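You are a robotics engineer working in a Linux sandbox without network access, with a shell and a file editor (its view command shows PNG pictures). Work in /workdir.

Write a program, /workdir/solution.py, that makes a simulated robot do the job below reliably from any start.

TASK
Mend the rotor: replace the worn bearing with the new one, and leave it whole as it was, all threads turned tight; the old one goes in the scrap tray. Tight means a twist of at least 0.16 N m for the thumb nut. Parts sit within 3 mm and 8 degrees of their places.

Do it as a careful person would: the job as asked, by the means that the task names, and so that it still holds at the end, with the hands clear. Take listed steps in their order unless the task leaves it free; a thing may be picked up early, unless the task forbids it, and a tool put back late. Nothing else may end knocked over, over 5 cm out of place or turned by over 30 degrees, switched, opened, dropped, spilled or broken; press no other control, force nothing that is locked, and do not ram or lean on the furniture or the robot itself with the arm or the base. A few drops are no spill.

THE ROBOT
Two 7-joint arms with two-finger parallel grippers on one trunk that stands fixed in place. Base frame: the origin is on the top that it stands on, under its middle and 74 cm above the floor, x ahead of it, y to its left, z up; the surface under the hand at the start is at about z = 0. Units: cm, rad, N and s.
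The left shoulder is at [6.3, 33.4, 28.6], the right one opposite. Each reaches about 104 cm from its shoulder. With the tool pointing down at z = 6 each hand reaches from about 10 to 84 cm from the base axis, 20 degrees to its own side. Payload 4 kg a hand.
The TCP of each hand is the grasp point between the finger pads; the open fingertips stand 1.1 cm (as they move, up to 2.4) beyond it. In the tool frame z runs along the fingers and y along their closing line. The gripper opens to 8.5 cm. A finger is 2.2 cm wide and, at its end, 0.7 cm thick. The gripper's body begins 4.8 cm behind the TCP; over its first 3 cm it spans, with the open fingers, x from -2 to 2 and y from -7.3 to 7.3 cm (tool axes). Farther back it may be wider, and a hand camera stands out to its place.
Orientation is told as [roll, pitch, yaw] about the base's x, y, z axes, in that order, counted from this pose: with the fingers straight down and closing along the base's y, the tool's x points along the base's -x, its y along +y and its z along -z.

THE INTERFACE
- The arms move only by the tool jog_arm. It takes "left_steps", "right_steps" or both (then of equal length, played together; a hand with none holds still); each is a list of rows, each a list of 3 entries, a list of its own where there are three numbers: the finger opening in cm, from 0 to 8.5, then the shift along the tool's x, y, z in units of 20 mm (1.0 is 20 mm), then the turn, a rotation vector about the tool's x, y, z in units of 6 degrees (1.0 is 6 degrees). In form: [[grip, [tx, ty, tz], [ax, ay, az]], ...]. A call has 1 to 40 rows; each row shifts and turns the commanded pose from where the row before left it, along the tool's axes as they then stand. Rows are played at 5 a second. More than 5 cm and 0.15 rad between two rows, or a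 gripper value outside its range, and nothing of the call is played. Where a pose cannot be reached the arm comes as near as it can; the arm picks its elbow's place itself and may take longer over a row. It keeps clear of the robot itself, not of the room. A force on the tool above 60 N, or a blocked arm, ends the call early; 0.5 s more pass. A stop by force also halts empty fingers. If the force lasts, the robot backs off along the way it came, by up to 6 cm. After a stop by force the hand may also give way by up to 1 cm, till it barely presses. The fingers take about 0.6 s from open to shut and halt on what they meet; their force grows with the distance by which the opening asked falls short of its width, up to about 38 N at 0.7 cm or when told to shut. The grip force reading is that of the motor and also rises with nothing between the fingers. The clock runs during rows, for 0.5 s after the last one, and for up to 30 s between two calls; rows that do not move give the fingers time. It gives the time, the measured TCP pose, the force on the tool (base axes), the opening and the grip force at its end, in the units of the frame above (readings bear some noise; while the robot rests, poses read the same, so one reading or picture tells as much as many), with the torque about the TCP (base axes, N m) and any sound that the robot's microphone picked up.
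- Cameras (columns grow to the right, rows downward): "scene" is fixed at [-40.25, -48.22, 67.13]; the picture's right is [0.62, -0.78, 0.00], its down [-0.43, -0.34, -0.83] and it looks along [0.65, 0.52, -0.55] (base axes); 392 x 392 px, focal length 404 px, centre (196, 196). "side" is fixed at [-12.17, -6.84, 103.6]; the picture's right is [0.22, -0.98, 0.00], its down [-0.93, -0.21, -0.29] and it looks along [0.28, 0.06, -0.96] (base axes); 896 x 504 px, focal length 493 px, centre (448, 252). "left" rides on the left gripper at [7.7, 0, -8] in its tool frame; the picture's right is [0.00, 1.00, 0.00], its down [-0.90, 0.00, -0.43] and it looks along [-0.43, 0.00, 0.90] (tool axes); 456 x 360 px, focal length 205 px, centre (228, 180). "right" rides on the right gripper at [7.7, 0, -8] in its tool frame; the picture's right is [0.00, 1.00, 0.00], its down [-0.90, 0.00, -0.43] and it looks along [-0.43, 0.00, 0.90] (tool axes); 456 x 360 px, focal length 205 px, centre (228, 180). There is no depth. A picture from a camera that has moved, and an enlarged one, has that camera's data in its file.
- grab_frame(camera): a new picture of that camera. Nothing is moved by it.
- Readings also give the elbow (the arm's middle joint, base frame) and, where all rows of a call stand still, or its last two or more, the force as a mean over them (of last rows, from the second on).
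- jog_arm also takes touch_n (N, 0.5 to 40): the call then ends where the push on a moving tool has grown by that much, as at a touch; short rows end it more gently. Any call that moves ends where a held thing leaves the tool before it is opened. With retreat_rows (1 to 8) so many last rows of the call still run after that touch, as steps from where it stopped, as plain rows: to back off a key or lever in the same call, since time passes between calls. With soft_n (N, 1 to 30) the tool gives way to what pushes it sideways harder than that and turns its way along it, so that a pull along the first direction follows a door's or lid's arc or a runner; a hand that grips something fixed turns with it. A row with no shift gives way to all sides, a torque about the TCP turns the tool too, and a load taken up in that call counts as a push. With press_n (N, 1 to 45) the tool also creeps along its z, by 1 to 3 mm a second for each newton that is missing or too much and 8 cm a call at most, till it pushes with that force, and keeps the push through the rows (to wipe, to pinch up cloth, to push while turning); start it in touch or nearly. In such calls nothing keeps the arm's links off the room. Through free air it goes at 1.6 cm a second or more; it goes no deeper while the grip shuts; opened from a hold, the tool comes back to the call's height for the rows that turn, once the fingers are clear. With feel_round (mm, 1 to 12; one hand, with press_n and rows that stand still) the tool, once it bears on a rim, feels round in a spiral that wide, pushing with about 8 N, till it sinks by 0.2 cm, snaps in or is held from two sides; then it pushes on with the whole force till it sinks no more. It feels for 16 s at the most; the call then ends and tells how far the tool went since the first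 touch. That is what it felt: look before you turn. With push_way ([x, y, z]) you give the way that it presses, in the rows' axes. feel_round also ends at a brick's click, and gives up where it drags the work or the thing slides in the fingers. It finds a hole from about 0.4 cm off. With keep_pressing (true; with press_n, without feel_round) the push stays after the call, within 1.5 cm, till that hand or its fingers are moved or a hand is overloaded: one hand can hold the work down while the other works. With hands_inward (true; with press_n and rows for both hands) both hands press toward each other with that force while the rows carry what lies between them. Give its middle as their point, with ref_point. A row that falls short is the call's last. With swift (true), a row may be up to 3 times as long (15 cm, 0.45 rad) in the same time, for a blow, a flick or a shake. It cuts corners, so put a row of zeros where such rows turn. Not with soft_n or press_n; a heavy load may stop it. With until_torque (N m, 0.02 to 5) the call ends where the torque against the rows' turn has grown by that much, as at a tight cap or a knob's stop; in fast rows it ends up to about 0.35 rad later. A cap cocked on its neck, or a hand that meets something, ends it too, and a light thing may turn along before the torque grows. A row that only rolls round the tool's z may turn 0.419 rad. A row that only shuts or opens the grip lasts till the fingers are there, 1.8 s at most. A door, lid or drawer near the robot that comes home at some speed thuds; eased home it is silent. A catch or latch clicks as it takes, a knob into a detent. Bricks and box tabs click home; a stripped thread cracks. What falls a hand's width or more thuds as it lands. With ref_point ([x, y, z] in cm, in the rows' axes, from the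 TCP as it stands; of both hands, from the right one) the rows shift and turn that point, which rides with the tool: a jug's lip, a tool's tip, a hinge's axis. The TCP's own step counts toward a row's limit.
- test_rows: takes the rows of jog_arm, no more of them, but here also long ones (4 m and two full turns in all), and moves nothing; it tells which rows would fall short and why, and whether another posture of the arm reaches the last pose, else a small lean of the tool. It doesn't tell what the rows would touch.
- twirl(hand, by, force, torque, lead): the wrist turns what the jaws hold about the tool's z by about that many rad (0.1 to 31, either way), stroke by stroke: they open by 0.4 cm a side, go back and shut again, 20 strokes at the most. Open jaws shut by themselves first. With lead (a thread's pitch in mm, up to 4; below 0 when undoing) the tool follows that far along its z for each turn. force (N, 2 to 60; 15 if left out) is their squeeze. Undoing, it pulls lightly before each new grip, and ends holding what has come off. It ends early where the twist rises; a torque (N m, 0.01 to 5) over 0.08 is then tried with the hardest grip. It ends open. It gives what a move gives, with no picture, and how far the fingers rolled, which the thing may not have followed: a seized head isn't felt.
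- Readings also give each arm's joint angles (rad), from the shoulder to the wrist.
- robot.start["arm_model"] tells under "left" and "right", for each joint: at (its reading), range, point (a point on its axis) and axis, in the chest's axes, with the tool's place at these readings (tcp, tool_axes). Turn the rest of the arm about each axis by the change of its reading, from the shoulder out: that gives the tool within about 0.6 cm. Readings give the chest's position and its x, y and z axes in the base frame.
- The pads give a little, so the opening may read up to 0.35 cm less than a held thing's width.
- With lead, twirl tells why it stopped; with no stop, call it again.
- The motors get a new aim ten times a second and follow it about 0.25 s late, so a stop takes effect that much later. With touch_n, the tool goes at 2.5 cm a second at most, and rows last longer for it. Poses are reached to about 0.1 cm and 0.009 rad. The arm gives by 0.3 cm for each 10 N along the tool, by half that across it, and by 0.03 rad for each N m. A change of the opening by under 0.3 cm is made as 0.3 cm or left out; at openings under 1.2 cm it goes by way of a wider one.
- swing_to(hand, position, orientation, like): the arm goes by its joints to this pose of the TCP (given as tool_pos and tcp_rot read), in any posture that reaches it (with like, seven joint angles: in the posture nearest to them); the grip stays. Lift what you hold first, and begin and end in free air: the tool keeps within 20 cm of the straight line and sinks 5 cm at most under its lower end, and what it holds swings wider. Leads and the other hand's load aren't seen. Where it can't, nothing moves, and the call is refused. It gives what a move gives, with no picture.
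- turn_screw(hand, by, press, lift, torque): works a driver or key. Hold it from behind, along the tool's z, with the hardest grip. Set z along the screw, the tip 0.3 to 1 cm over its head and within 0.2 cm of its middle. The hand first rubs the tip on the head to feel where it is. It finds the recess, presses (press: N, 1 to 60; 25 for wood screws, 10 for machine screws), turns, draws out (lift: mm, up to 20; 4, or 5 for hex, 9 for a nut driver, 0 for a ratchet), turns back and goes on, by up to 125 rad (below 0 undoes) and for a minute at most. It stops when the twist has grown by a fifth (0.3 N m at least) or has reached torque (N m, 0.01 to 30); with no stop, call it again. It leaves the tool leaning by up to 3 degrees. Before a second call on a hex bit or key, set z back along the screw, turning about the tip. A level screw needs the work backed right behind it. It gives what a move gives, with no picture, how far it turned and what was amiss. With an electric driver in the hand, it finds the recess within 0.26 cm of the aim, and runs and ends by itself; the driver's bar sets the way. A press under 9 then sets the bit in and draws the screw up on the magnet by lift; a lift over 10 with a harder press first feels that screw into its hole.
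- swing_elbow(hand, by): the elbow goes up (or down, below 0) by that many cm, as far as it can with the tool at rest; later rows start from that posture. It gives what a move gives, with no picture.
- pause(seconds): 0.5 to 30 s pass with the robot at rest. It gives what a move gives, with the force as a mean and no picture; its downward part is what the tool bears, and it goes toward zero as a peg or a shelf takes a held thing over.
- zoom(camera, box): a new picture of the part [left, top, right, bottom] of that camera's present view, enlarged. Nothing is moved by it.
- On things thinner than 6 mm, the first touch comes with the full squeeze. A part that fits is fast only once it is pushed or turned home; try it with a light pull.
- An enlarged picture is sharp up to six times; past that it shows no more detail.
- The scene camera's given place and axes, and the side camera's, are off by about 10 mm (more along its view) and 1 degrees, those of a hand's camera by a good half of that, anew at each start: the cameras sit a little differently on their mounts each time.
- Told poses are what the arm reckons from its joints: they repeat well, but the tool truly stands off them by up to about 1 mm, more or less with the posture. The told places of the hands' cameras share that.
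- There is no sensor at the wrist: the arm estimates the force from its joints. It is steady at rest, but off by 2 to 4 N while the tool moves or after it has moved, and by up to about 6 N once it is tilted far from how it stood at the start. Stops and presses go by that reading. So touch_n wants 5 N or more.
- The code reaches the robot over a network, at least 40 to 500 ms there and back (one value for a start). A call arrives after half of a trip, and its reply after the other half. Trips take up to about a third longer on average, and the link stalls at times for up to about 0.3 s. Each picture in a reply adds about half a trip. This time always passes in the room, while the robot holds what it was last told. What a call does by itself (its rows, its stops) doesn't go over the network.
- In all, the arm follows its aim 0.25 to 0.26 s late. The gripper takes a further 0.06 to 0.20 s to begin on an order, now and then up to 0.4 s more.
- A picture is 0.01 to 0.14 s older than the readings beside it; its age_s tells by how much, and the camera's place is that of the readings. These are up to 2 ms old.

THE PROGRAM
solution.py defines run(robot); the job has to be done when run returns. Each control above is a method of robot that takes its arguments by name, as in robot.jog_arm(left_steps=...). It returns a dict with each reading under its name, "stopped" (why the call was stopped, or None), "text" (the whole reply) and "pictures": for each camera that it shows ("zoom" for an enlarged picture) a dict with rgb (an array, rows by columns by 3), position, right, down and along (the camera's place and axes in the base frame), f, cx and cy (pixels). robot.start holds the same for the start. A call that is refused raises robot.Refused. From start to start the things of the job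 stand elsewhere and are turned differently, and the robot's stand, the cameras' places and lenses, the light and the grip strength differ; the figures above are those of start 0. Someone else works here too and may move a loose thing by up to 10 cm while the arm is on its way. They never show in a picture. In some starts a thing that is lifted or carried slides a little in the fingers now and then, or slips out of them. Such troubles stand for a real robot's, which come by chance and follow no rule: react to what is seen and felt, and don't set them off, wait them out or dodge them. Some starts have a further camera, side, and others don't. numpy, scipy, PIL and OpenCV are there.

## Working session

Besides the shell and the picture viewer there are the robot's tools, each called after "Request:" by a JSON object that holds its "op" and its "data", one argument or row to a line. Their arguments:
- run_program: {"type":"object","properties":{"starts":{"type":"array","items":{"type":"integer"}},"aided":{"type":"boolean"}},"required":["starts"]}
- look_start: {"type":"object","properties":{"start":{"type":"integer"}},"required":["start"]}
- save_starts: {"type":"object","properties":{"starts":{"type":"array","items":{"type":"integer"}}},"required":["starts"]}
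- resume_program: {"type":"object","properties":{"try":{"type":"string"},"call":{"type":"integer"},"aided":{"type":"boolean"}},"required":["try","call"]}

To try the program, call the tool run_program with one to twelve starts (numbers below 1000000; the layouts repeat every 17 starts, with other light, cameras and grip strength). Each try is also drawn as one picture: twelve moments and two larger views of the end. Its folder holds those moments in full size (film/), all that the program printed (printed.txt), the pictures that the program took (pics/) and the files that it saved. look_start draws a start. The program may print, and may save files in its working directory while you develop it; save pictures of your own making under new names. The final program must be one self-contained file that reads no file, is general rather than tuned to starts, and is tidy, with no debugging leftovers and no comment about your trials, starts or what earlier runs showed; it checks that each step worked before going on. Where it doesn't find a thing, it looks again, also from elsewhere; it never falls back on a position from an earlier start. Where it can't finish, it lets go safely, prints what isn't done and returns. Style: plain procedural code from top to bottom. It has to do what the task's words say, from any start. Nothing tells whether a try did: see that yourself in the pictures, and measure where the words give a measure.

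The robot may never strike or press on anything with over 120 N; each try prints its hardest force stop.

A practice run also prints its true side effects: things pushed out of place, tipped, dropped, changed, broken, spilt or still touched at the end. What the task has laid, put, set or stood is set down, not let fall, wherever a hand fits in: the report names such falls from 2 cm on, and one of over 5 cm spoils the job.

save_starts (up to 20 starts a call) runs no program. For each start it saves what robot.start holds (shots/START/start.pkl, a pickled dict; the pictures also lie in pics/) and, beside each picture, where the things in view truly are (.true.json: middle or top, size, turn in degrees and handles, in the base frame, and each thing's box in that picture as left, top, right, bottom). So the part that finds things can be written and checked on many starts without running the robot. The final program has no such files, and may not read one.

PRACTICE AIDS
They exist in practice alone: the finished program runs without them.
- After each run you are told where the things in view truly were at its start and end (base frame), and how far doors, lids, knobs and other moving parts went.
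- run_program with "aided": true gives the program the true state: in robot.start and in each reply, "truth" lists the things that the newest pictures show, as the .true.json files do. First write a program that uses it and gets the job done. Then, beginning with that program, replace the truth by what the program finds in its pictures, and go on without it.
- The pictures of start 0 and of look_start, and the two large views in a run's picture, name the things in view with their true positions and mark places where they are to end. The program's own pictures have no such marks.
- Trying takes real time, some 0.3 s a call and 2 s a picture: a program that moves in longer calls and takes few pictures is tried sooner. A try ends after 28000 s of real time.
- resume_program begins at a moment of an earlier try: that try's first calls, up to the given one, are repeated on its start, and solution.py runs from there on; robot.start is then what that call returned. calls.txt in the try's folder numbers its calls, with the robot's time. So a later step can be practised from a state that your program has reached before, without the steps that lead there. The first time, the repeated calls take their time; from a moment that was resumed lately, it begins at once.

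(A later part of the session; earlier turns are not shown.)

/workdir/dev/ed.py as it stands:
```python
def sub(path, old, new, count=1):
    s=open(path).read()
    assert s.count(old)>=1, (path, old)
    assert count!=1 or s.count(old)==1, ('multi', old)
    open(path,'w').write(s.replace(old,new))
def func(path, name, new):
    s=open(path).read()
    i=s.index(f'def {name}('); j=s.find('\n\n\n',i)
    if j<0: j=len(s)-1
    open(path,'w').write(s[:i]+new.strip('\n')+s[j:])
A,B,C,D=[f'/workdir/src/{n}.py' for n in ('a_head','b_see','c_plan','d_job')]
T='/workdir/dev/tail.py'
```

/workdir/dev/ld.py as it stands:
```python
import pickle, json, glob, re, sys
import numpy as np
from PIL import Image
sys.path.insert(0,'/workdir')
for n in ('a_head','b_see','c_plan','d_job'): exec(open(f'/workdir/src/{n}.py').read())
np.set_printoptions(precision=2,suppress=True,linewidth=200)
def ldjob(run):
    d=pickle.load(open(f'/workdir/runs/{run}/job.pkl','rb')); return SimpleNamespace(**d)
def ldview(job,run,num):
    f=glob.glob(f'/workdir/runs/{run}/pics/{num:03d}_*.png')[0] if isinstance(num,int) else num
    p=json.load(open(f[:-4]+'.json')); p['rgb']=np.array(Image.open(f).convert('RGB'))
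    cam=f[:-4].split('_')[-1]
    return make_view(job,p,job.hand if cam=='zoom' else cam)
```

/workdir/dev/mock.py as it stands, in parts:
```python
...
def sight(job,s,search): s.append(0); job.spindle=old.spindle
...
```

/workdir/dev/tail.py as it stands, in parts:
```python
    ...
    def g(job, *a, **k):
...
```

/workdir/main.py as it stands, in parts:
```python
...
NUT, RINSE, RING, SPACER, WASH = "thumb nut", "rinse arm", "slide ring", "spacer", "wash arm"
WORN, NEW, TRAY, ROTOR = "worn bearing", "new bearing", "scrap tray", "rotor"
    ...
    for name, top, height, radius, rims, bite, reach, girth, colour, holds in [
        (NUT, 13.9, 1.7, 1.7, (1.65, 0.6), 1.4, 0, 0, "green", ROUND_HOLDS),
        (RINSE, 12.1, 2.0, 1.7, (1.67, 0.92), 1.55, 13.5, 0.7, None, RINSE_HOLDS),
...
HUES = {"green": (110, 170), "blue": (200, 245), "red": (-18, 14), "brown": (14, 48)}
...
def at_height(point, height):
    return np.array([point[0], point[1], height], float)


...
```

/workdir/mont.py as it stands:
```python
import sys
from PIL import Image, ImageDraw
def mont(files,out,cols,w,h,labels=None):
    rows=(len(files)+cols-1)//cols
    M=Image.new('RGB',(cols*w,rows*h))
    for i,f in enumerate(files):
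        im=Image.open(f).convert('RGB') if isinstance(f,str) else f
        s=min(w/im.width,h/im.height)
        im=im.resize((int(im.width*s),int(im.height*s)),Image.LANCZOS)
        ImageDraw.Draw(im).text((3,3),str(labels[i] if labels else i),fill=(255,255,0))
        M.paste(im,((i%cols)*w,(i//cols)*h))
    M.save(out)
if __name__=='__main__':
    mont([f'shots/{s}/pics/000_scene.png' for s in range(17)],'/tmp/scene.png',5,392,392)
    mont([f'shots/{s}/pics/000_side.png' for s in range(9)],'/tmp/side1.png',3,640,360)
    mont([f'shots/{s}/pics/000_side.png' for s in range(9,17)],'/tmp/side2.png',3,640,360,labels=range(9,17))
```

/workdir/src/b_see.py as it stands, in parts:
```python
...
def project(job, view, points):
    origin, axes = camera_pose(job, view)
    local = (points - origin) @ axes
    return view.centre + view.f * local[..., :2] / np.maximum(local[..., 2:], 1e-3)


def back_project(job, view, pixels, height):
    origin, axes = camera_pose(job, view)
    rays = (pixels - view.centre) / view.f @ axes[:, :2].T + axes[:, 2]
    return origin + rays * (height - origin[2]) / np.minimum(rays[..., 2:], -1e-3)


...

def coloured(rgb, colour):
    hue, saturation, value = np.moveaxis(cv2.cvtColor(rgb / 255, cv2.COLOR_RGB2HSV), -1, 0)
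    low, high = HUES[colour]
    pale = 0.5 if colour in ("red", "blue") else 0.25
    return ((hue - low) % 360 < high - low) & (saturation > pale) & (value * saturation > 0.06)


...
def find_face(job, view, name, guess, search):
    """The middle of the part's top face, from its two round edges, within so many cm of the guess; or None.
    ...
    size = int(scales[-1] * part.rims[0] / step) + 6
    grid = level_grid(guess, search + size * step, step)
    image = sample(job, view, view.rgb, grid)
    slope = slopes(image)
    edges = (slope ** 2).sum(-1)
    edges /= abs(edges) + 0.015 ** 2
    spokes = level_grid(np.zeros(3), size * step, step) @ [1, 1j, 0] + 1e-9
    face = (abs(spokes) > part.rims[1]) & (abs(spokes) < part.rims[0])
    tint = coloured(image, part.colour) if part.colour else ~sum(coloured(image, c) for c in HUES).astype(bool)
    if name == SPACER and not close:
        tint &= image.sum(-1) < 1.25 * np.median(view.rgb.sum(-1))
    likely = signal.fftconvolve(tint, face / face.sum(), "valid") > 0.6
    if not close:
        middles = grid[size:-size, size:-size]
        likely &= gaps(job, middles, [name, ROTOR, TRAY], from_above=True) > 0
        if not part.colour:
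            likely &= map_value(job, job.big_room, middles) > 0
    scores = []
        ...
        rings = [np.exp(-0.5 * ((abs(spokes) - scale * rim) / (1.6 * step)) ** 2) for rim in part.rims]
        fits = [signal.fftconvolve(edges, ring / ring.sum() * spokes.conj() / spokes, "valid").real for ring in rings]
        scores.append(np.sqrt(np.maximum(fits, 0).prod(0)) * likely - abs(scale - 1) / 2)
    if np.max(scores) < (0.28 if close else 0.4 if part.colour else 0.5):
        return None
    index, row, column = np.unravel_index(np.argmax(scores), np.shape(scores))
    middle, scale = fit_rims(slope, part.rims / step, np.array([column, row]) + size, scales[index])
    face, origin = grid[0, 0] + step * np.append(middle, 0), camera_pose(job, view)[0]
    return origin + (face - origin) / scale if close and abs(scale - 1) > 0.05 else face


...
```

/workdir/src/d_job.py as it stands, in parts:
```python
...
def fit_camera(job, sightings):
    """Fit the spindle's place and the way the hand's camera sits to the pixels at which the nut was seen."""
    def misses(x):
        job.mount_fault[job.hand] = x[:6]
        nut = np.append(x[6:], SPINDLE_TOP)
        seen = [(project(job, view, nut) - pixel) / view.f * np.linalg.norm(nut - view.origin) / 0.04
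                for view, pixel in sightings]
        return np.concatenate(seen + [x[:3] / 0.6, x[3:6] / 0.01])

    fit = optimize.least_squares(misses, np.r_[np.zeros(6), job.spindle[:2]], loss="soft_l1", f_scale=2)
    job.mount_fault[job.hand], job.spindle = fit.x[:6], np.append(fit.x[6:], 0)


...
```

```bash
cd /workdir && cat dev/show.py; ls runs/025_start132/pics | grep png | sort -n | head -70 | tr '\n' ' '; sed -n 1,60p runs/025_start132/calls.txt | tr '\n' ';'; python3 - <<'E'
from PIL import Image
import glob
fs=sorted(glob.glob('/workdir/runs/025_start132/pics/*_zoom.png'),key=lambda f:int(f.split('/')[-1].split('_')[0]))
fs=fs[:9]+fs[-6:-3]
im=Image.new('RGB',(1600,1200))
for i,f in enumerate(fs):
    a=Image.open(f).convert('RGB'); a.thumbnail((400,400)); im.paste(a,(400*(i%4),400*(i//4)))
im.save('/tmp/a.png')
E
```

```text
import sys,glob; sys.path.insert(0,'/workdir')
from mont import mont
d=sys.argv[1]; lo=int(sys.argv[2]) if len(sys.argv)>2 else 1; hi=int(sys.argv[3]) if len(sys.argv)>3 else 9999
cols=int(sys.argv[4]) if len(sys.argv)>4 else 3
w=int(sys.argv[5]) if len(sys.argv)>5 else 600
f=[x for x in sorted(glob.glob(glob.glob(f'/workdir/runs/{d}*')[0]+'/pics/*.png')) if lo<=int(x.split('/')[-1].split('_')[0])<=hi]
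print(len(f))
mont(f,'/tmp/a.png',cols,w,int(w*360/456),labels=[x.split('/')[-1] for x in f])
000_left.png 000_right.png 000_scene.png 000_side.png 009_right.png 010_zoom.png 016_right.png 017_zoom.png 023_right.png 024_zoom.png 029_zoom.png 035_zoom.png 043_zoom.png 049_zoom.png 058_zoom.png 064_zoom.png 070_right.png 078_right.png 250_right.png 305_right.png 332_right.png 348_right.png 354_zoom.png 365_right.png 370_zoom.png 381_right.png 386_zoom.png 396_right.png 402_zoom.png 412_right.png 417_zoom.png 428_right.png 433_zoom.png 442_right.png 1 2.1 s jog_arm;2 7.7 s jog_arm;3 9.2 s jog_arm;4 9.7 s test_rows;5 12.3 s jog_arm;6 13.4 s jog_arm;7 13.8 s grab_frame;8 14.4 s zoom;9 15.6 s test_rows;10 18.4 s jog_arm;11 19.8 s jog_arm;12 20.8 s jog_arm;13 21.2 s grab_frame;14 21.8 s zoom;15 23.0 s test_rows;16 25.9 s jog_arm;17 28.0 s jog_arm;18 29.1 s jog_arm;19 29.4 s grab_frame;20 30.0 s zoom;21 31.5 s test_rows;22 33.4 s jog_arm;23 34.5 s jog_arm;24 34.9 s zoom;25 36.8 s jog_arm;26 37.3 s test_rows;27 38.4 s jog_arm;28 39.5 s jog_arm;29 39.9 s zoom;30 41.8 s jog_arm;31 42.2 s test_rows;32 45.2 s jog_arm;33 48.1 s swing_to;34 49.2 s jog_arm;35 49.6 s zoom;36 51.5 s jog_arm;37 51.9 s test_rows;38 53.2 s jog_arm;39 54.3 s jog_arm;40 54.7 s zoom;41 56.6 s jog_arm;42 57.0 s test_rows;43 59.9 s jog_arm;44 62.9 s jog_arm;45 65.2 s swing_to;46 66.3 s jog_arm;47 66.7 s zoom;48 68.6 s jog_arm;49 69.0 s test_rows;50 70.1 s jog_arm;51 71.3 s jog_arm;52 71.7 s zoom;53 73.8 s jog_arm;54 74.3 s test_rows;55 77.1 s jog_arm;56 78.3 s jog_arm;57 78.6 s grab_frame;58 79.5 s test_rows;59 82.5 s jog_arm;60 85.0 s jog_arm;
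```

View /tmp/a.png

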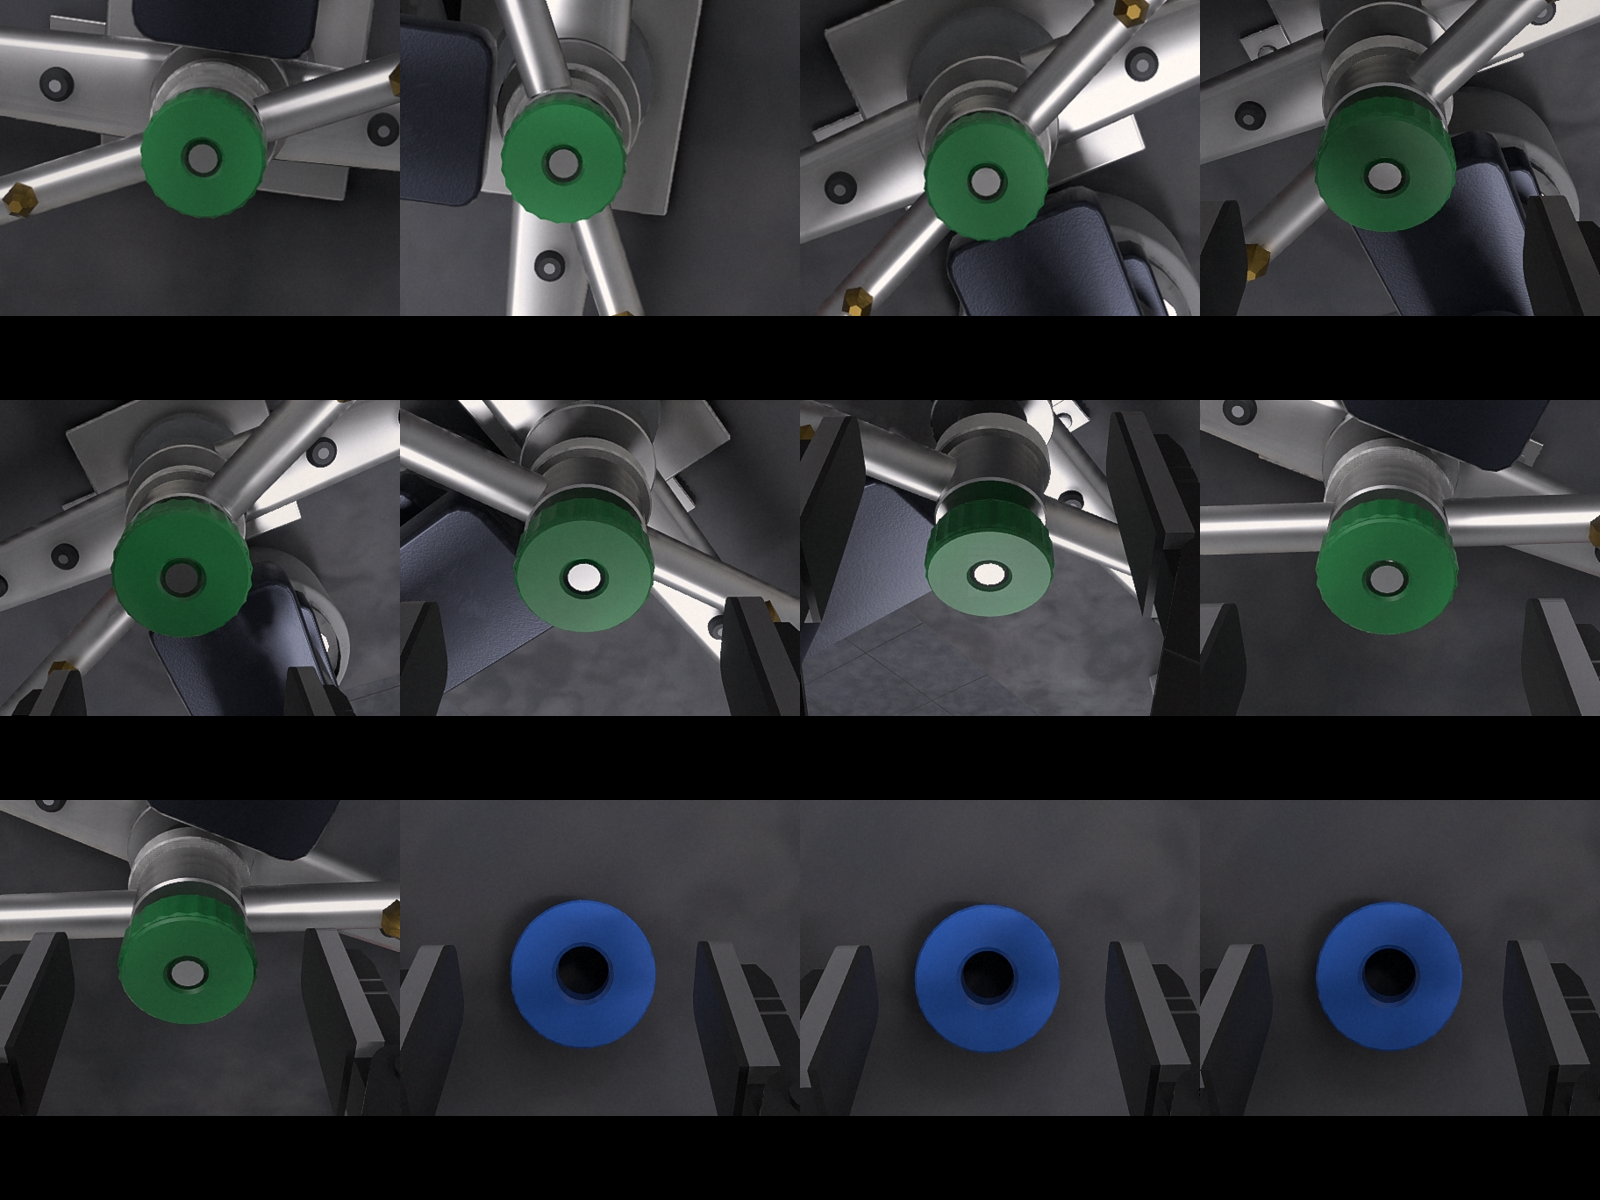

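```bash
cd /workdir && for r in runs/019_start* runs/024_start* runs/025_start*; do echo -n "$(basename $r): "; ls $r/pics/*.png | wc -l | tr '\n' ' '; ls $r/pics/*_zoom.png | xargs -n1 basename | cut -d_ -f1 | sort -n | tr '\n' ' '; echo " | close finds: $(grep -c 'find_face.*, 1\.[05]0) ' $r/log.txt)"; done
```

```text
019_start72: 40 011 018 025 030 036 042 047 055 060 342 351 363 373 385 394 405 414 425 435 447 457 536  | close finds: 22
019_start73: 41 011 018 025 030 036 042 048 055 061 343 358 368 379 398 409 420 429 439 450 462 471 552  | close finds: 22
019_start74: 44 010 017 024 029 035 041 047 056 061 406 415 427 437 452 461 472 481 495 504 523 532 545 556 567 576 636  | close finds: 26
019_start75: 42 010 017 024 028 034 040 045 054 059 270 352 367 380 390 402 411 422 431 443 453 464 474 571  | close finds: 23
019_start76: 40 011 018 025 030 036 042 048 055 061 341 355 368 379 390 400 410 420 430 441 452 462 590  | close finds: 22
019_start77: 40 010 017 024 028 034 040 045 054 059 360 369 381 392 403 412 423 432 443 453 465 475 552  | close finds: 22
019_start78: 40 010 017 024 029 035 041 047 056 061 346 360 371 381 394 403 414 423 434 445 456 465 528  | close finds: 22
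019_start79: 42 011 018 025 029 035 041 047 054 060 319 334 345 356 367 378 388 399 409 419 430 441 449 514  | close finds: 23
019_start80: 44 036 044 051 055 061 068 086 092 408 434 443 457 468 479 489 504 514 528 545 564 579 591 603 685  | close finds: 24
019_start81: 35 012 020 027 032 038 044 050 059 065  | close finds: 9
019_start84: 40 009 016 024 028 034 040 045 053 059 416 425 437 447 459 468 479 488 499 510 521 529 592  | close finds: 22
019_start88: 37 010 017 026 032 043 048 486 499 512 522 535 548 565 579 594 608 624 636 751  | close finds: 19
024_start100: 40 010 017 024 029 035 041 046 055 061 392 406 417 428 439 449 459 469 479 489 503 515 582  | close finds: 22
024_start101: 40 011 019 026 031 036 042 048 057 063 411 421 432 443 455 465 475 484 496 506 518 526 590  | close finds: 22
024_start102: 40 009 016 024 028 034 040 045 054 059 342 352 363 374 385 396 406 417 427 438 449 459 542  | close finds: 22
024_start103: 42 012 019 026 031 036 042 047 056 061 331 341 352 363 373 385 395 406 415 426 436 448 457 528  | close finds: 23
024_start104: 40 014 021 028 033 039 045 050 059 065 348 363 375 385 397 406 417 426 437 447 458 469 533  | close finds: 22
024_start105: 40 011 018 027 036 047 053 623 636 649 662 675 687 701 717 731 746 760 774 786 998  | close finds: 20
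024_start94: 40 010 017 024 028 034 040 045 054 059 416 426 437 448 459 468 479 488 498 509 520 531 598  | close finds: 22
024_start95: 40 067 075 079 085 091 096 104 110 408 423 435 445 457 467 478 487 499 509 520 529 542 550 614  | close finds: 23
024_start96: 46 011 018 025 030 036 042 047 055 060 356 371 382 392 405 415 426 435 448 458 471 480 492 502 515 523 592  | close finds: 26
024_start97: 41 009 017 024 028 034 041 047 054 059 361 387 397 411 421 433 442 452 462 473 488 499 509 594  | close finds: 23
024_start98: 40 010 017 024 030 035 041 047 056 061 327 341 353 363 375 385 396 405 416 426 437 447 516  | close finds: 22
024_start99: 40 009 016 024 028 034 040 045 054 060 327 337 348 359 370 380 390 400 410 421 432 442 512  | close finds: 22
025_start106: 40 010 017 024 028 034 041 047 055 061 337 347 358 369 381 390 400 410 420 431 443 454 523  | close finds: 22
025_start107: 40 012 019 026 031 037 043 049 057 063 338 352 364 374 387 398 409 418 429 439 452 460 528  | close finds: 22
025_start108: 43 009 016 024 028 034 040 045 054 059 397 412 421 434 444 457 466 477 486 496 507 519 528 631  | close finds: 23
025_start109: 40 009 017 024 028 034 040 045 054 060 331 345 358 368 380 389 402 412 423 435 446 454 537  | close finds: 22
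025_start110: 40 009 017 024 028 034 041 047 055 061 346 360 372 382 394 403 414 423 434 444 455 466 540  | close finds: 22
025_start111: 40 011 018 025 029 035 042 048 055 061 372 381 393 403 415 424 435 444 456 466 477 487 548  | close finds: 22
025_start114: 45 009 017 024 028 034 041 047 054 060 440 462 474 488 498 511 521 539 549 559 575 586 595 676  | close finds: 23
025_start115: 40 010 017 025 030 037 043 049 060 066 333 347 359 369 381 391 403 412 423 433 445 453 521  | close finds: 22
025_start118: 42 028 035 043 048 054 060 066 075 081 430 440 451 462 474 484 494 503 515 525 537 547 555 616  | close finds: 23
025_start122: 48 011 018 025 031 040 045 520 533 545 561 575 586 599 614 628 641 657 669 690 704 716 742 753 1006  | close finds: 24
025_start131: 54 010 017 024 028 034 041 047 054 059 462 484 497 510 521 533 544 562 574 592 614 642 662 673 681 792  | close finds: 25
025_start132: 34 010 017 024 029 035 043 049 058 064 354 370 386 402 417 433  | close finds: 15
```

```bash
cd /workdir && cat > dev/cal_ld.py <<'E'
exec(open('/workdir/dev/ld.py').read())
import os
RUNS=[os.path.basename(r) for r in sorted(glob.glob('/workdir/runs/019_start*')+glob.glob('/workdir/runs/02[45]_start*'))]
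TRUE={0:(9.8,-5),1:(9.8,-5),2:(9.8,-5),3:(10.5,-24.9),4:(9.8,-5),5:(9.8,-5),6:(15.2,10),7:(9.8,5),8:(9.8,-5),9:(15.2,0),10:(9.8,5),11:(9.8,-5),12:(3.4,17.8),13:(9.8,0),14:(9.8,-5),15:(9.8,5),16:(10.2,-5)}
def finds(run):
    job=ldjob(run); out=[]
    zs=sorted(glob.glob(f'/workdir/runs/{run}/pics/*_zoom.png'),key=lambda f:int(f.split('/')[-1].split('_')[0]))
    ls=[]; surveyed=False
    for l in open(f'/workdir/runs/{run}/log.txt'):
        if 'end survey' in l: surveyed=True
        m=re.search(r'find_face\(<view (\w+)>, ([a-z ]+), \[([^\]]*)\], (1\.[05]0)\) -> (.*)',l)
        if m: ls.append((m[2],np.array([float(x) for x in m[3].split()]),float(m[4]),surveyed))
    assert len(ls)==len(zs),(run,len(ls),len(zs))
    return job,[SimpleNamespace(name=n,guess=g,search=s,late=sv,view=ldview(job,run,z),file=z) for (n,g,s,sv),z in zip(ls,zs)]
E
cat > /tmp/t1.py <<'E'
exec(open('/workdir/dev/cal_ld.py').read())
_fr=fit_rims
last={}
def fit_rims(*a):
    r=_fr(*a); last['s']=r[1]; return r
for run in RUNS:
    try: job,fs=finds(run)
    except AssertionError as e: print(e); continue
    o=[]
    for f in fs:
        last.clear(); g=f.guess if f.late else at_height(job.spindle,13.9)
        r=find_face(job,f.view,f.name,g,f.search)
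        o.append((f.late,f.name[0]+f.name[-1],g[2]>14,None if r is None else round(100*(last['s']-1),1)))
    print(run,'z=%.2f'%job.mount_fault[job.hand][2],' '.join(str(s) for l,n,h,s in o if not l),'|',' '.join(f"{n}{'^' if h else ''}{s}" for l,n,h,s in o if l),flush=True)
E
export OMP_NUM_THREADS=1; time python3 /tmp/t1.py
```

```text
019_start72 z=-0.60 3.7 1.1 0.8 0.0 0.9 0.4 0.6 0.4 0.2 | ng0.7 ng^0.4 wm2.3 wm^0.3 sr2.4 sr^-2.2 sg1.7 sg^-1.1 rm-1.2 rm^-1.6 tt0.2 tt^-0.8 tt0.1
019_start73 z=0.28 4.5 4.8 0.5 -0.4 0.6 -0.0 0.1 0.2 -0.2 | ng0.6 ng^0.4 wm-0.6 wm^-1.2 sr2.8 sr^-2.5 sg1.4 sg^-2.2 rm-1.5 rm^-0.6 tt-0.2 tt^-0.9 tt0.0
019_start74 z=0.01 -0.2 0.8 0.8 -0.7 -0.6 -0.6 -0.6 -0.7 -0.5 | ng0.4 ng^-1.0 wm0.7 wm^0.3 sr2.1 sr^-2.8 sg0.8 sg^3.1 sg0.7 sg^-2.1 sg1.2 sg^-0.3 rm-0.5 rm^-2.0 tt-0.8 tt^-1.4 tt-0.3
019_start75 z=-0.49 4.2 1.1 0.8 0.2 1.3 0.3 0.1 0.5 0.4 | sg1.8 ng0.9 ng^0.1 wm0.3 wm^-0.4 sr2.7 sr^-1.2 sg2.1 sg^-0.9 rm1.3 rm^0.3 tt1.3 tt^0.4 tt0.1
019_start76 z=0.73 4.6 1.2 0.8 0.0 0.4 -0.1 0.2 0.2 -0.4 | ng0.8 ng^-0.7 wm-0.6 wm^-0.8 sr2.0 sr^-2.2 sg1.7 sg^-2.2 rm-0.9 rm^-1.1 tt-0.5 tt^-1.2 tt-0.1
019_start77 z=0.55 1.0 1.0 4.8 0.5 3.2 -0.0 0.1 0.2 0.2 | ng0.9 ng^-0.3 wm0.8 wm^1.4 sr-1.2 sr^-0.7 sg1.5 sg^-0.7 rm1.7 rm^-0.8 tt-0.3 tt^-0.8 tt-0.1
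019_start78 z=0.63 4.1 1.0 0.8 0.1 3.6 -0.2 -0.2 0.4 0.1 | ng0.9 ng^-0.6 wm0.1 wm^-0.2 sr2.7 sr^-1.1 sg1.3 sg^-1.9 rm1.1 rm^-2.0 tt-0.3 tt^-0.8 tt-0.2
019_start79 z=-0.05 4.7 1.0 0.9 -0.0 1.1 -0.2 -0.2 0.3 0.1 | ng0.7 ng^-0.0 wmNone wm-0.1 wm^-0.6 sr-1.2 sr^-1.5 sg1.1 sg^-1.0 rm-1.0 rm^-0.3 tt-0.2 tt^-1.2 tt0.2
019_start80 z=0.64 0.3 4.5 0.6 -0.9 3.0 -0.7 -0.5 -1.4 | ng-0.2 ng-0.0 ng^-1.4 wm0.5 wm^-0.6 sr-1.6 sr^-2.5 sg0.7 sg^-2.9 rm-1.6 rm^-6.6 rm-1.6 rm^-1.9 tt3.4 tt^-1.5 tt-0.5
019_start81 z=-0.47 4.2 0.5 0.9 2.3 -0.9 -1.5 None -0.9 -1.4 | 
019_start84 z=1.01 0.5 0.7 3.2 -0.4 0.8 -1.0 -0.7 -0.6 -0.8 | ng0.3 ng^-1.0 wm-1.2 wm^-3.7 sr1.4 sr^-1.8 sg1.0 sg^-2.9 rm0.4 rm^-2.4 tt-0.0 tt^-1.0 tt-0.6
019_start88 z=-0.05 0.6 4.8 1.0 3.9 3.8 3.7 | ng0.7 ng^0.3 wm1.5 wm^-1.9 sr1.3 sr^2.0 sg1.6 sg^0.8 rm1.4 rm^0.0 tt4.7 tt^-0.0 tt7.7
024_start100 z=-0.56 4.3 1.3 1.0 0.7 0.8 0.2 0.3 0.7 0.5 | ng1.6 ng^0.3 wm2.6 wm^-0.9 sr-0.5 sr^-0.4 sg2.1 sg^-1.0 rm1.9 rm^-1.4 tt0.5 tt^0.1 tt0.6
024_start101 z=0.48 0.6 1.0 1.8 0.4 0.8 0.1 0.3 0.2 -0.2 | ng0.6 ng^-0.5 wm0.1 wm^0.1 sr2.3 sr^-0.1 sg1.8 sg^-1.0 rm-0.3 rm^-0.5 tt-0.2 tt^-0.7 tt0.1
024_start102 z=-0.90 0.7 0.8 0.5 -0.7 0.1 -0.1 -0.3 -0.1 -0.5 | ng0.0 ng^-1.4 wm-0.2 wm^-1.6 sr2.4 sr^-1.9 sg0.6 sg^-0.3 rm-1.2 rm^-1.4 tt-0.7 tt^-1.2 tt-0.3
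024_start103 z=-0.17 4.6 1.2 0.8 0.1 0.7 -0.2 0.2 0.1 0.2 | ng0.5 ng^-0.8 wmNone wm-0.1 wm^-0.8 sr2.5 sr^-0.3 sg1.4 sg^-1.6 rm-1.0 rm^-1.8 tt-0.4 tt^-0.7 tt3.0
024_start104 z=0.62 5.2 1.3 0.6 0.3 0.9 0.4 0.6 1.0 0.6 | ng1.1 ng^0.6 wm0.5 wm^0.1 sr2.7 sr^-0.8 sg1.9 sg^-1.5 rm-0.6 rm^-1.7 tt0.1 tt^0.0 tt0.7
024_start105 z=1.09 0.4 4.5 1.0 3.5 3.3 2.3 | ng0.3 ng^0.6 wm1.4 wm^-3.6 srNone sr-0.6 sr^1.6 sg1.5 sg^0.9 rm1.3 rm^-1.1 tt4.5 tt^3.3 tt4.5
024_start94 z=-1.29 0.2 1.0 5.3 -0.1 0.6 1.6 -0.3 -0.1 -0.5 | ng0.3 ng^-0.2 wm-0.0 wm^0.4 sr-1.8 sr^-1.7 sg1.3 sg^-1.6 rm1.2 rm^-1.4 tt1.0 tt^-0.8 tt-0.1
024_start95 z=-0.18 1.7 0.5 0.2 -0.1 0.3 0.2 0.6 0.3 | ng1.0 ng^0.2 wm0.1 wm^-0.5 sr2.4 sr^-2.1 sg1.4 sg^-0.5 rm1.4 rm^-1.4 tt5.8 tt^-7.5 tt0.1 tt^-1.2 tt0.3
024_start96 z=-0.16 2.9 4.8 1.1 0.1 0.7 0.3 0.6 0.7 0.5 | ng1.1 ng^-0.9 wm0.1 wm^-1.2 sr3.0 sr^-2.7 sg2.1 sg^5.7 sg2.0 sg^4.9 sg2.1 sg^-0.9 rm-0.9 rm^0.0 tt0.1 tt^-0.5 tt0.3
024_start97 z=0.74 1.0 2.8 0.8 -0.2 2.9 0.2 -0.1 0.2 0.1 | ng-0.4 ng0.7 ng^0.5 wm1.6 wm^-0.4 sr2.2 sr^-1.6 sg1.6 sg^-1.5 rm-1.1 rm^-2.3 tt0.1 tt^-0.3 tt0.1
024_start98 z=-0.33 4.9 5.0 1.3 0.8 1.7 0.4 -0.0 1.0 0.2 | ng1.2 ng^-0.6 wm0.9 wm^-1.4 sr-1.1 sr^-0.1 sg1.9 sg^-0.6 rm-1.0 rm^-1.3 tt0.0 tt^-0.7 tt0.1
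024_start99 z=0.71 3.7 1.1 0.4 -0.3 0.7 -0.3 0.3 -0.4 -0.3 | ng-0.2 ng^-0.7 wm-0.0 wm^-0.7 sr2.1 sr^-1.9 sg0.7 sg^-1.5 rm-2.4 rm^-0.6 tt-0.5 tt^-1.2 tt0.0
025_start106 z=-0.32 4.8 0.8 0.4 -0.2 0.6 -0.2 -0.2 -0.1 -0.1 | ng0.2 ng^-1.1 wm-0.3 wm^-1.1 sr2.5 sr^-1.7 sg1.3 sg^-2.1 rm-1.4 rm^-1.9 tt-0.3 tt^-1.4 tt-0.0
025_start107 z=-0.69 4.9 4.2 0.9 -0.2 1.1 -0.2 0.1 0.2 0.0 | ng1.0 ng^-0.6 wm-0.3 wm^-2.0 sr2.5 sr^-1.6 sg1.6 sg^-1.1 rm-1.6 rm^-1.4 tt0.1 tt^-0.8 tt0.2
025_start108 z=0.34 1.0 1.2 1.5 0.8 1.9 0.8 1.1 0.8 1.1 | ngNone ng1.4 ng^1.7 wm1.4 wm^1.4 sr3.5 sr^-0.5 sg2.4 sg^-0.1 rm1.2 rm^-0.3 tt0.8 tt^1.1 tt0.6
025_start109 z=0.55 3.8 1.1 0.8 -0.0 0.9 -0.1 0.0 0.2 0.1 | ng1.1 ng^-0.3 wm-0.2 wm^-0.3 sr2.4 sr^-1.5 sg1.2 sg^-1.0 rm1.2 rm^-0.4 tt0.0 tt^0.2 tt-0.0
025_start110 z=0.35 4.3 0.7 0.2 -1.1 -0.6 -0.5 -0.6 -0.7 -1.1 | ng-0.2 ng^-0.9 wm-0.8 wm^-3.4 sr1.5 sr^-3.1 sg1.1 sg^-2.6 rm-2.6 rm^-2.0 tt-0.7 tt^-1.7 tt-0.6
025_start111 z=-0.64 0.6 0.5 2.3 -1.1 -1.3 -1.1 -1.4 -0.9 -1.3 | ng-0.6 ng^-1.1 wm-0.7 wm^-0.1 sr-2.5 sr^-2.3 sg-0.4 sg^-2.1 rm0.1 rm^-2.6 tt-1.8 tt^-1.3 tt-1.0
025_start114 z=-1.76 3.4 3.3 0.7 0.1 0.8 0.4 2.9 0.4 0.5 | ng-1.0 ng1.3 ng^-0.1 wm1.9 wm^0.9 sr0.0 sr^-1.7 sg1.8 sg^-0.6 rm-0.7 rm^-0.5 tt0.3 tt^-0.8 tt2.6
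025_start115 z=-0.37 1.3 1.5 1.1 0.2 0.8 0.1 -0.3 -1.2 1.1 | ng0.9 ng^-1.1 wm0.1 wm^-0.7 sr2.4 sr^-1.5 sg1.6 sg^-1.3 rm-1.2 rm^-1.3 tt-0.1 tt^-0.3 tt-0.3
025_start118 z=-0.18 1.1 1.0 2.0 0.2 0.8 0.6 0.3 0.5 0.7 | ng1.2 ng^-0.9 wm0.5 wm^-0.7 sr2.7 sr^-1.6 sg2.0 sg^-1.3 rm-0.1 rm^-1.2 ttNone tt0.2 tt^-0.9 tt0.5
025_start122 z=1.00 0.7 4.9 1.0 4.5 4.4 3.1 | ng0.8 ng^0.5 wm1.6 wm1.7 wm^-1.4 sr2.4 sr^2.1 sg1.5 sg^1.4 rm1.5 rm1.4 rm^-1.5 rm^-0.6 tt5.0 tt^-2.0 tt4.6 tt^3.1 tt5.0
025_start131 z=0.23 4.6 3.0 0.5 0.0 0.1 -0.6 -1.1 -0.5 -1.0 | ng-0.6 ng0.6 ng^-1.1 wm1.5 wm^-0.3 sr-1.4 sr^-2.1 sg1.4 sg^-1.6 rm-0.7 rm^-0.7 rm1.0 rm^-3.2 tt0.5 tt^-1.1 tt-0.1
025_start132 z=-0.93 7.5 3.7 3.9 6.8 8.3 6.3 5.1 6.9 8.5 | ng6.4 ng6.6 ng6.6 ng6.4 ng6.4 ng6.4
real	6m5.479s
user	5m58.751s
sys	0m3.219s
```

```bash
cd /workdir && cp -r src dev/src_025 && python3 - <<'E'
import sys; sys.path.insert(0,'/workdir/dev')
from ed import *
sub(B,'''def coloured(rgb, colour):
    hue, saturation, value = np.moveaxis(cv2.cvtColor(rgb / 255, cv2.COLOR_RGB2HSV), -1, 0)
    low, high = HUES[colour]
    pale = 0.5 if colour in ("red", "blue") else 0.25
''','''def coloured(rgb, colour, glare=False):
    """Where a picture has that colour; with glare, also where a reflection has made it pale."""
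    hue, saturation, value = np.moveaxis(cv2.cvtColor(rgb / 255, cv2.COLOR_RGB2HSV), -1, 0)
    low, high = HUES[colour]
    pale = (0.5 if colour in ("red", "blue") else 0.25) * (0.4 if glare else 1)
''')
sub(B,'''    tint = coloured(image, part.colour) if part.colour else ~sum(coloured(image, c) for c in HUES).astype(bool)
''','''    tint = coloured(image, part.colour, close) if part.colour else ~np.any([coloured(image, c) for c in HUES], 0)
''')
sub(B,'abs(scale - 1) > 0.05','abs(scale - 1) > 0.07')
sub(A,'(NUT, 13.9, 1.7, 1.7, (1.65, 0.6)','(NUT, 13.9, 1.7, 1.7, (1.67, 0.6)')
sub(D,'''    fit = optimize.least_squares(misses, np.r_[np.zeros(6), job.spindle[:2]], loss="soft_l1", f_scale=2)
    job.mount_fault[job.hand], job.spindle = fit.x[:6], np.append(fit.x[6:], 0)
''','''    fit = np.r_[np.zeros(6), job.spindle[:2]]
    for loss in ("soft_l1", "cauchy"):  # the second round disregards false sightings
        fit = optimize.least_squares(misses, fit, loss=loss, f_scale=2).x
    job.mount_fault[job.hand], job.spindle = fit[:6], np.append(fit[6:], 0)
''')
E
cat > /tmp/t2.py <<'E'
exec(open('/workdir/dev/cal_ld.py').read())
_fr=fit_rims
last={}
def fit_rims(*a):
    r=_fr(*a); last['s']=r[1]; return r
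if len(sys.argv)>2:
    _c=coloured
    def coloured(rgb,c,g=False): return _c(rgb,c)
runs=RUNS[int(sys.argv[1])::2] if len(sys.argv)<3 else sys.argv[2:]
for run in runs:
    job,fs=finds(run); old=job.mount_fault[job.hand].copy(); oldS=job.spindle.copy()
    job.mount_fault={}; job.spindle=at_height(fs[0].guess,0); sight=[]; o=[]
    for f in fs:
        last.clear()
        if not f.late:
            r=find_face(job,f.view,NUT,at_height(job.spindle,13.9),f.search)
            if r is not None: sight.append((f.view,project(job,f.view,r))); fit_camera(job,sight)
            else: o.append('MISS')
        elif f.name in (NEW,NUT):
            r=find_face(job,f.view,f.name,f.guess,f.search)
            o.append(f"{f.name[0]}{'^' if f.guess[2]>14 else ''}{None if r is None else round(100*(last['s']-1),1)}" + (f"({np.linalg.norm(r-f.guess):.2f})" if r is not None and f.guess[2]>13 else ''))
    nut=at_height(job.spindle,13.9); res=[round(100*np.linalg.norm(back_project(job,v,p,13.9)-nut)) for v,p in sight]
    t=TRUE[int(run.split('start')[1])%17]
    print(run,'z %.2f>%.2f'%(old[2],job.mount_fault[job.hand][2]),'dS',oldS[:2]-t,job.spindle[:2]-t,res,' '.join(o),flush=True)
E
export OMP_NUM_THREADS=1; (python3 /tmp/t2.py 0 > /tmp/o0 & python3 /tmp/t2.py 1 > /tmp/o1; wait); cat /tmp/o0 /tmp/o1 | sort; echo 'without the glare change:'; python3 /tmp/t2.py 0 025_start132
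```

```text
019_start72 z -0.60>-0.60 dS [ 0.   -0.05] [-0.   -0.05] [1, 1, 2, 3, 1, 2, 1, 2, 3] n0.7 n^0.3(0.08) t-1.0 t^-1.9(0.03) t-0.9(0.04)
019_start73 z 0.28>0.28 dS [ 0.02 -0.12] [ 0.02 -0.12] [1, 4, 2, 4, 1, 1, 1, 2, 1] n0.5 n^0.4(0.08) t-1.5 t^-2.0(0.04) t-1.1(0.04)
019_start74 z 0.01>0.01 dS [-0.02 -0.04] [-0.02 -0.04] [2, 2, 3, 1, 1, 2, 1, 2, 1] n0.4 n^-1.1(0.10) t-2.0 t^-2.6(0.12) t-1.3(0.01)
019_start75 z -0.49>-0.49 dS [ 0.01 -0.02] [ 0.   -0.02] [3, 2, 4, 1, 3, 2, 2, 4, 5] n0.9 n^0.0(0.04) t-0.1 t^-0.7(0.20) t-1.0(0.07)
019_start76 z 0.73>0.73 dS [-0.1   0.03] [-0.1   0.03] [3, 4, 1, 2, 2, 2, 1, 1, 3] n0.8 n^-0.8(0.09) t-1.7 t^-2.3(0.13) t-1.2(0.02)
019_start77 z 0.55>0.56 dS [-0.03  0.01] [-0.03  0.01] [2, 1, 2, 6, 2, 1, 1, 1, 2] n0.8 n^-0.4(0.08) t-1.4 t^-2.2(0.06) t-1.3(0.02)
019_start78 z 0.63>0.64 dS [ 0.02 -0.05] [ 0.02 -0.05] [2, 1, 3, 3, 2, 3, 1, 1, 3] n0.8 n^-0.6(0.10) t3.6 t^-1.9(0.04) t-1.3(0.05)
019_start79 z -0.05>-0.05 dS [-0.04 -0.  ] [-0.04 -0.  ] [3, 2, 2, 1, 1, 1, 2, 3, 2] n0.7 n^0.0(0.06) t-1.3 t^-2.3(0.02) t-0.8(0.02)
019_start80 z 0.64>0.66 dS [-0.08  0.06] [-0.09  0.05] [2, 2, 2, 4, 2, 3, 3, 2] n-0.5 n-0.2 n^-1.6(0.05) t3.0 t^-3.1(0.04) t-2.0(0.05)
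019_start81 z -0.47>-0.60 dS [0.05 0.01] [0.07 0.  ] [6, 1, 7, 4, 4, 6, 4, 3, 3] 
019_start84 z 1.01>1.02 dS [ 0.04 -0.06] [ 0.04 -0.06] [5, 2, 4, 3, 2, 6, 2, 2, 4] n0.3 n^-1.1(0.11) t-0.7 t^-2.3(0.09) t-1.9(0.01)
019_start88 z -0.05>-0.03 dS [-0.03  0.04] [-0.03  0.04] [1, 1, 1, 1, 3, 1] n0.6 n^0.1(0.02) t3.3 t^1.9(0.09) t6.3(0.05)
024_start100 z -0.56>-0.56 dS [ 0.12 -0.05] [ 0.12 -0.05] [1, 1, 1, 2, 2, 0, 2, 3, 1] n1.6 n^0.3(0.03) t-0.6 t^-1.0(0.15) t-0.6(0.01)
024_start101 z 0.48>0.50 dS [0.05 0.02] [0.05 0.02] [2, 2, 1, 3, 1, 5, 1, 0, 0] n0.4 n^-0.6(0.09) t-1.4 t^-2.2(0.06) t-1.1(0.02)
024_start102 z -0.90>-0.91 dS [-0.05  0.07] [-0.04  0.06] [2, 4, 2, 2, 0, 1, 1, 2, 3] n-0.0 n^-1.3(0.13) t-1.8 t^-2.4(0.03) t-1.3(0.03)
024_start103 z -0.17>-0.17 dS [-0.02  0.  ] [-0.02 -0.  ] [2, 2, 3, 2, 1, 1, 1, 3, 1] n0.4 n^-0.8(0.07) t-1.5 t^-1.7(0.05) t-0.8(0.04)
024_start104 z 0.62>0.62 dS [0.05 0.01] [0.05 0.01] [1, 3, 2, 1, 1, 2, 2, 2, 2] n1.1 n^0.6(0.08) t-0.9 t^-1.2(0.03) t-0.5(0.03)
024_start105 z 1.09>1.12 dS [-0.11 -0.04] [-0.11 -0.04] [0, 1, 0, 1, 2, 2] n0.0 n^0.2(0.07) t3.0 t^-0.6(0.05) t3.3(0.06)
024_start94 z -1.29>-1.30 dS [0.06 0.09] [0.06 0.09] [4, 5, 8, 4, 4, 1, 1, 5, 5] n0.3 n^-0.1(0.06) t-1.2 t^-2.0(0.11) t0.9(0.04)
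024_start95 z -0.18>-0.16 dS [-0.04 -0.1 ] [-0.05 -0.11] [0, 1, 2, 3, 2, 2, 1, 2] n0.8 n^-0.0(0.05) t-0.5 t^-8.9(1.05) t-1.1 t^-2.4(0.07) t-1.0(0.02)
024_start96 z -0.16>-0.16 dS [ 0.08 -0.07] [ 0.08 -0.07] [2, 1, 2, 2, 1, 1, 2, 4, 3] n1.0 n^-1.0(0.02) t-1.2 t^-1.7(0.05) t-0.7(0.04)
024_start97 z 0.74>0.76 dS [0.02 0.03] [0.02 0.03] [1, 1, 1, 2, 2, 3, 2, 1, 1] n-0.8 n0.6 n^0.3(0.07) t-1.2 t^-1.5(0.02) t-1.0(0.03)
024_start98 z -0.33>-0.34 dS [-0.01  0.04] [-0.01  0.04] [2, 3, 1, 2, 2, 2, 2, 7, 7] n1.2 n^-0.6(0.08) t-1.0 t^-1.8(0.15) t1.4(0.01)
024_start99 z 0.71>0.71 dS [-0.01  0.03] [-0.01  0.03] [2, 3, 4, 2, 2, 4, 3, 2, 2] n-0.2 n^-0.7(0.07) t-1.7 t^-2.3(0.09) t-1.1(0.03)
025_start106 z -0.32>-0.32 dS [ 0.02 -0.01] [ 0.01 -0.01] [3, 1, 2, 2, 1, 0, 2, 1, 6] n0.2 n^-1.1(0.06) t-1.3 t^-2.6(0.09) t-1.0(0.04)
025_start107 z -0.69>-0.68 dS [0.02 0.09] [0.02 0.08] [4, 3, 1, 1, 1, 2, 1, 2, 1] n0.9 n^-0.7(0.07) t-1.2 t^-1.9(0.03) t-1.0(0.01)
025_start108 z 0.34>0.35 dS [ 0.06 -0.03] [ 0.06 -0.03] [1, 4, 5, 1, 1, 4, 1, 3, 2] nNone n1.3 n^1.5(0.05) t-0.4 t^-0.2(0.09) t-0.5(0.04)
025_start109 z 0.55>0.55 dS [ 0.06 -0.02] [ 0.06 -0.02] [0, 1, 2, 2, 1, 3, 1, 0, 1] n1.1 n^-0.3(0.07) t-0.8 t^-1.1(0.00) t-1.0(0.00)
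025_start110 z 0.35>0.35 dS [-0.03  0.04] [-0.03  0.04] [9, 2, 3, 5, 2, 1, 1, 5, 2] n-0.2 n^-0.9(0.11) t-1.8 t^-2.7(0.10) t-1.7(0.03)
025_start111 z -0.64>-0.64 dS [ 0.05 -0.02] [ 0.06 -0.02] [0, 1, 1, 1, 2, 4, 1, 2, 1] n-0.7 n^-1.1(0.07) t-1.0 t^-2.5(0.02) t-2.1(0.05)
025_start114 z -1.76>-1.66 dS [0.   0.01] [0.   0.02] [2, 1, 1, 2, 1, 1, 2, 2, 2] n-1.5 n0.6 n^-0.9(0.06) t-1.3 t^-2.7(0.03) t0.9(0.05)
025_start115 z -0.37>-0.37 dS [-0.07  0.03] [-0.06  0.02] [3, 5, 2, 1, 0, 1, 2, 3, 4] n0.9 n^-1.0(0.14) t-1.2 t^-1.2(0.06) t-1.2(0.04)
025_start118 z -0.18>-0.16 dS [ 0.04 -0.03] [ 0.04 -0.04] [2, 2, 3, 2, 2, 3, 1, 2, 1] n1.0 n^-1.1(0.11) tNone t-0.9 t^-2.3(0.02) t-0.7(0.03)
025_start122 z 1.00>1.03 dS [-0.03  0.02] [-0.03  0.03] [0, 1, 2, 1, 2, 3] n0.6 n^0.2(0.07) t3.3 t^-3.6(0.08) t3.1 t^1.7(0.06) t3.6(0.05)
025_start131 z 0.23>0.24 dS [0.04 0.04] [0.04 0.04] [3, 3, 4, 2, 2, 1, 2, 2, 11] n-0.8 n0.5 n^-1.2(0.10) t-0.6 t^-2.4(0.16) t-1.4(0.04)
025_start132 z -0.93>-0.16 dS [ 0.05 -0.  ] [ 0.02 -0.01] [3, 2, 2, 2, 2, 2, 2, 2, 1] n1.0 n1.0 n1.2 n0.9 n1.0 n1.0
without the glare change:
025_start132 z -0.93>-0.19 dS [ 0.05 -0.  ] [ 0.02 -0.01] [3, 2, 2, 2, 2, 2, 108, 2, 1] n1.2 n1.3 n1.5 n1.2 n1.2 n1.1
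```

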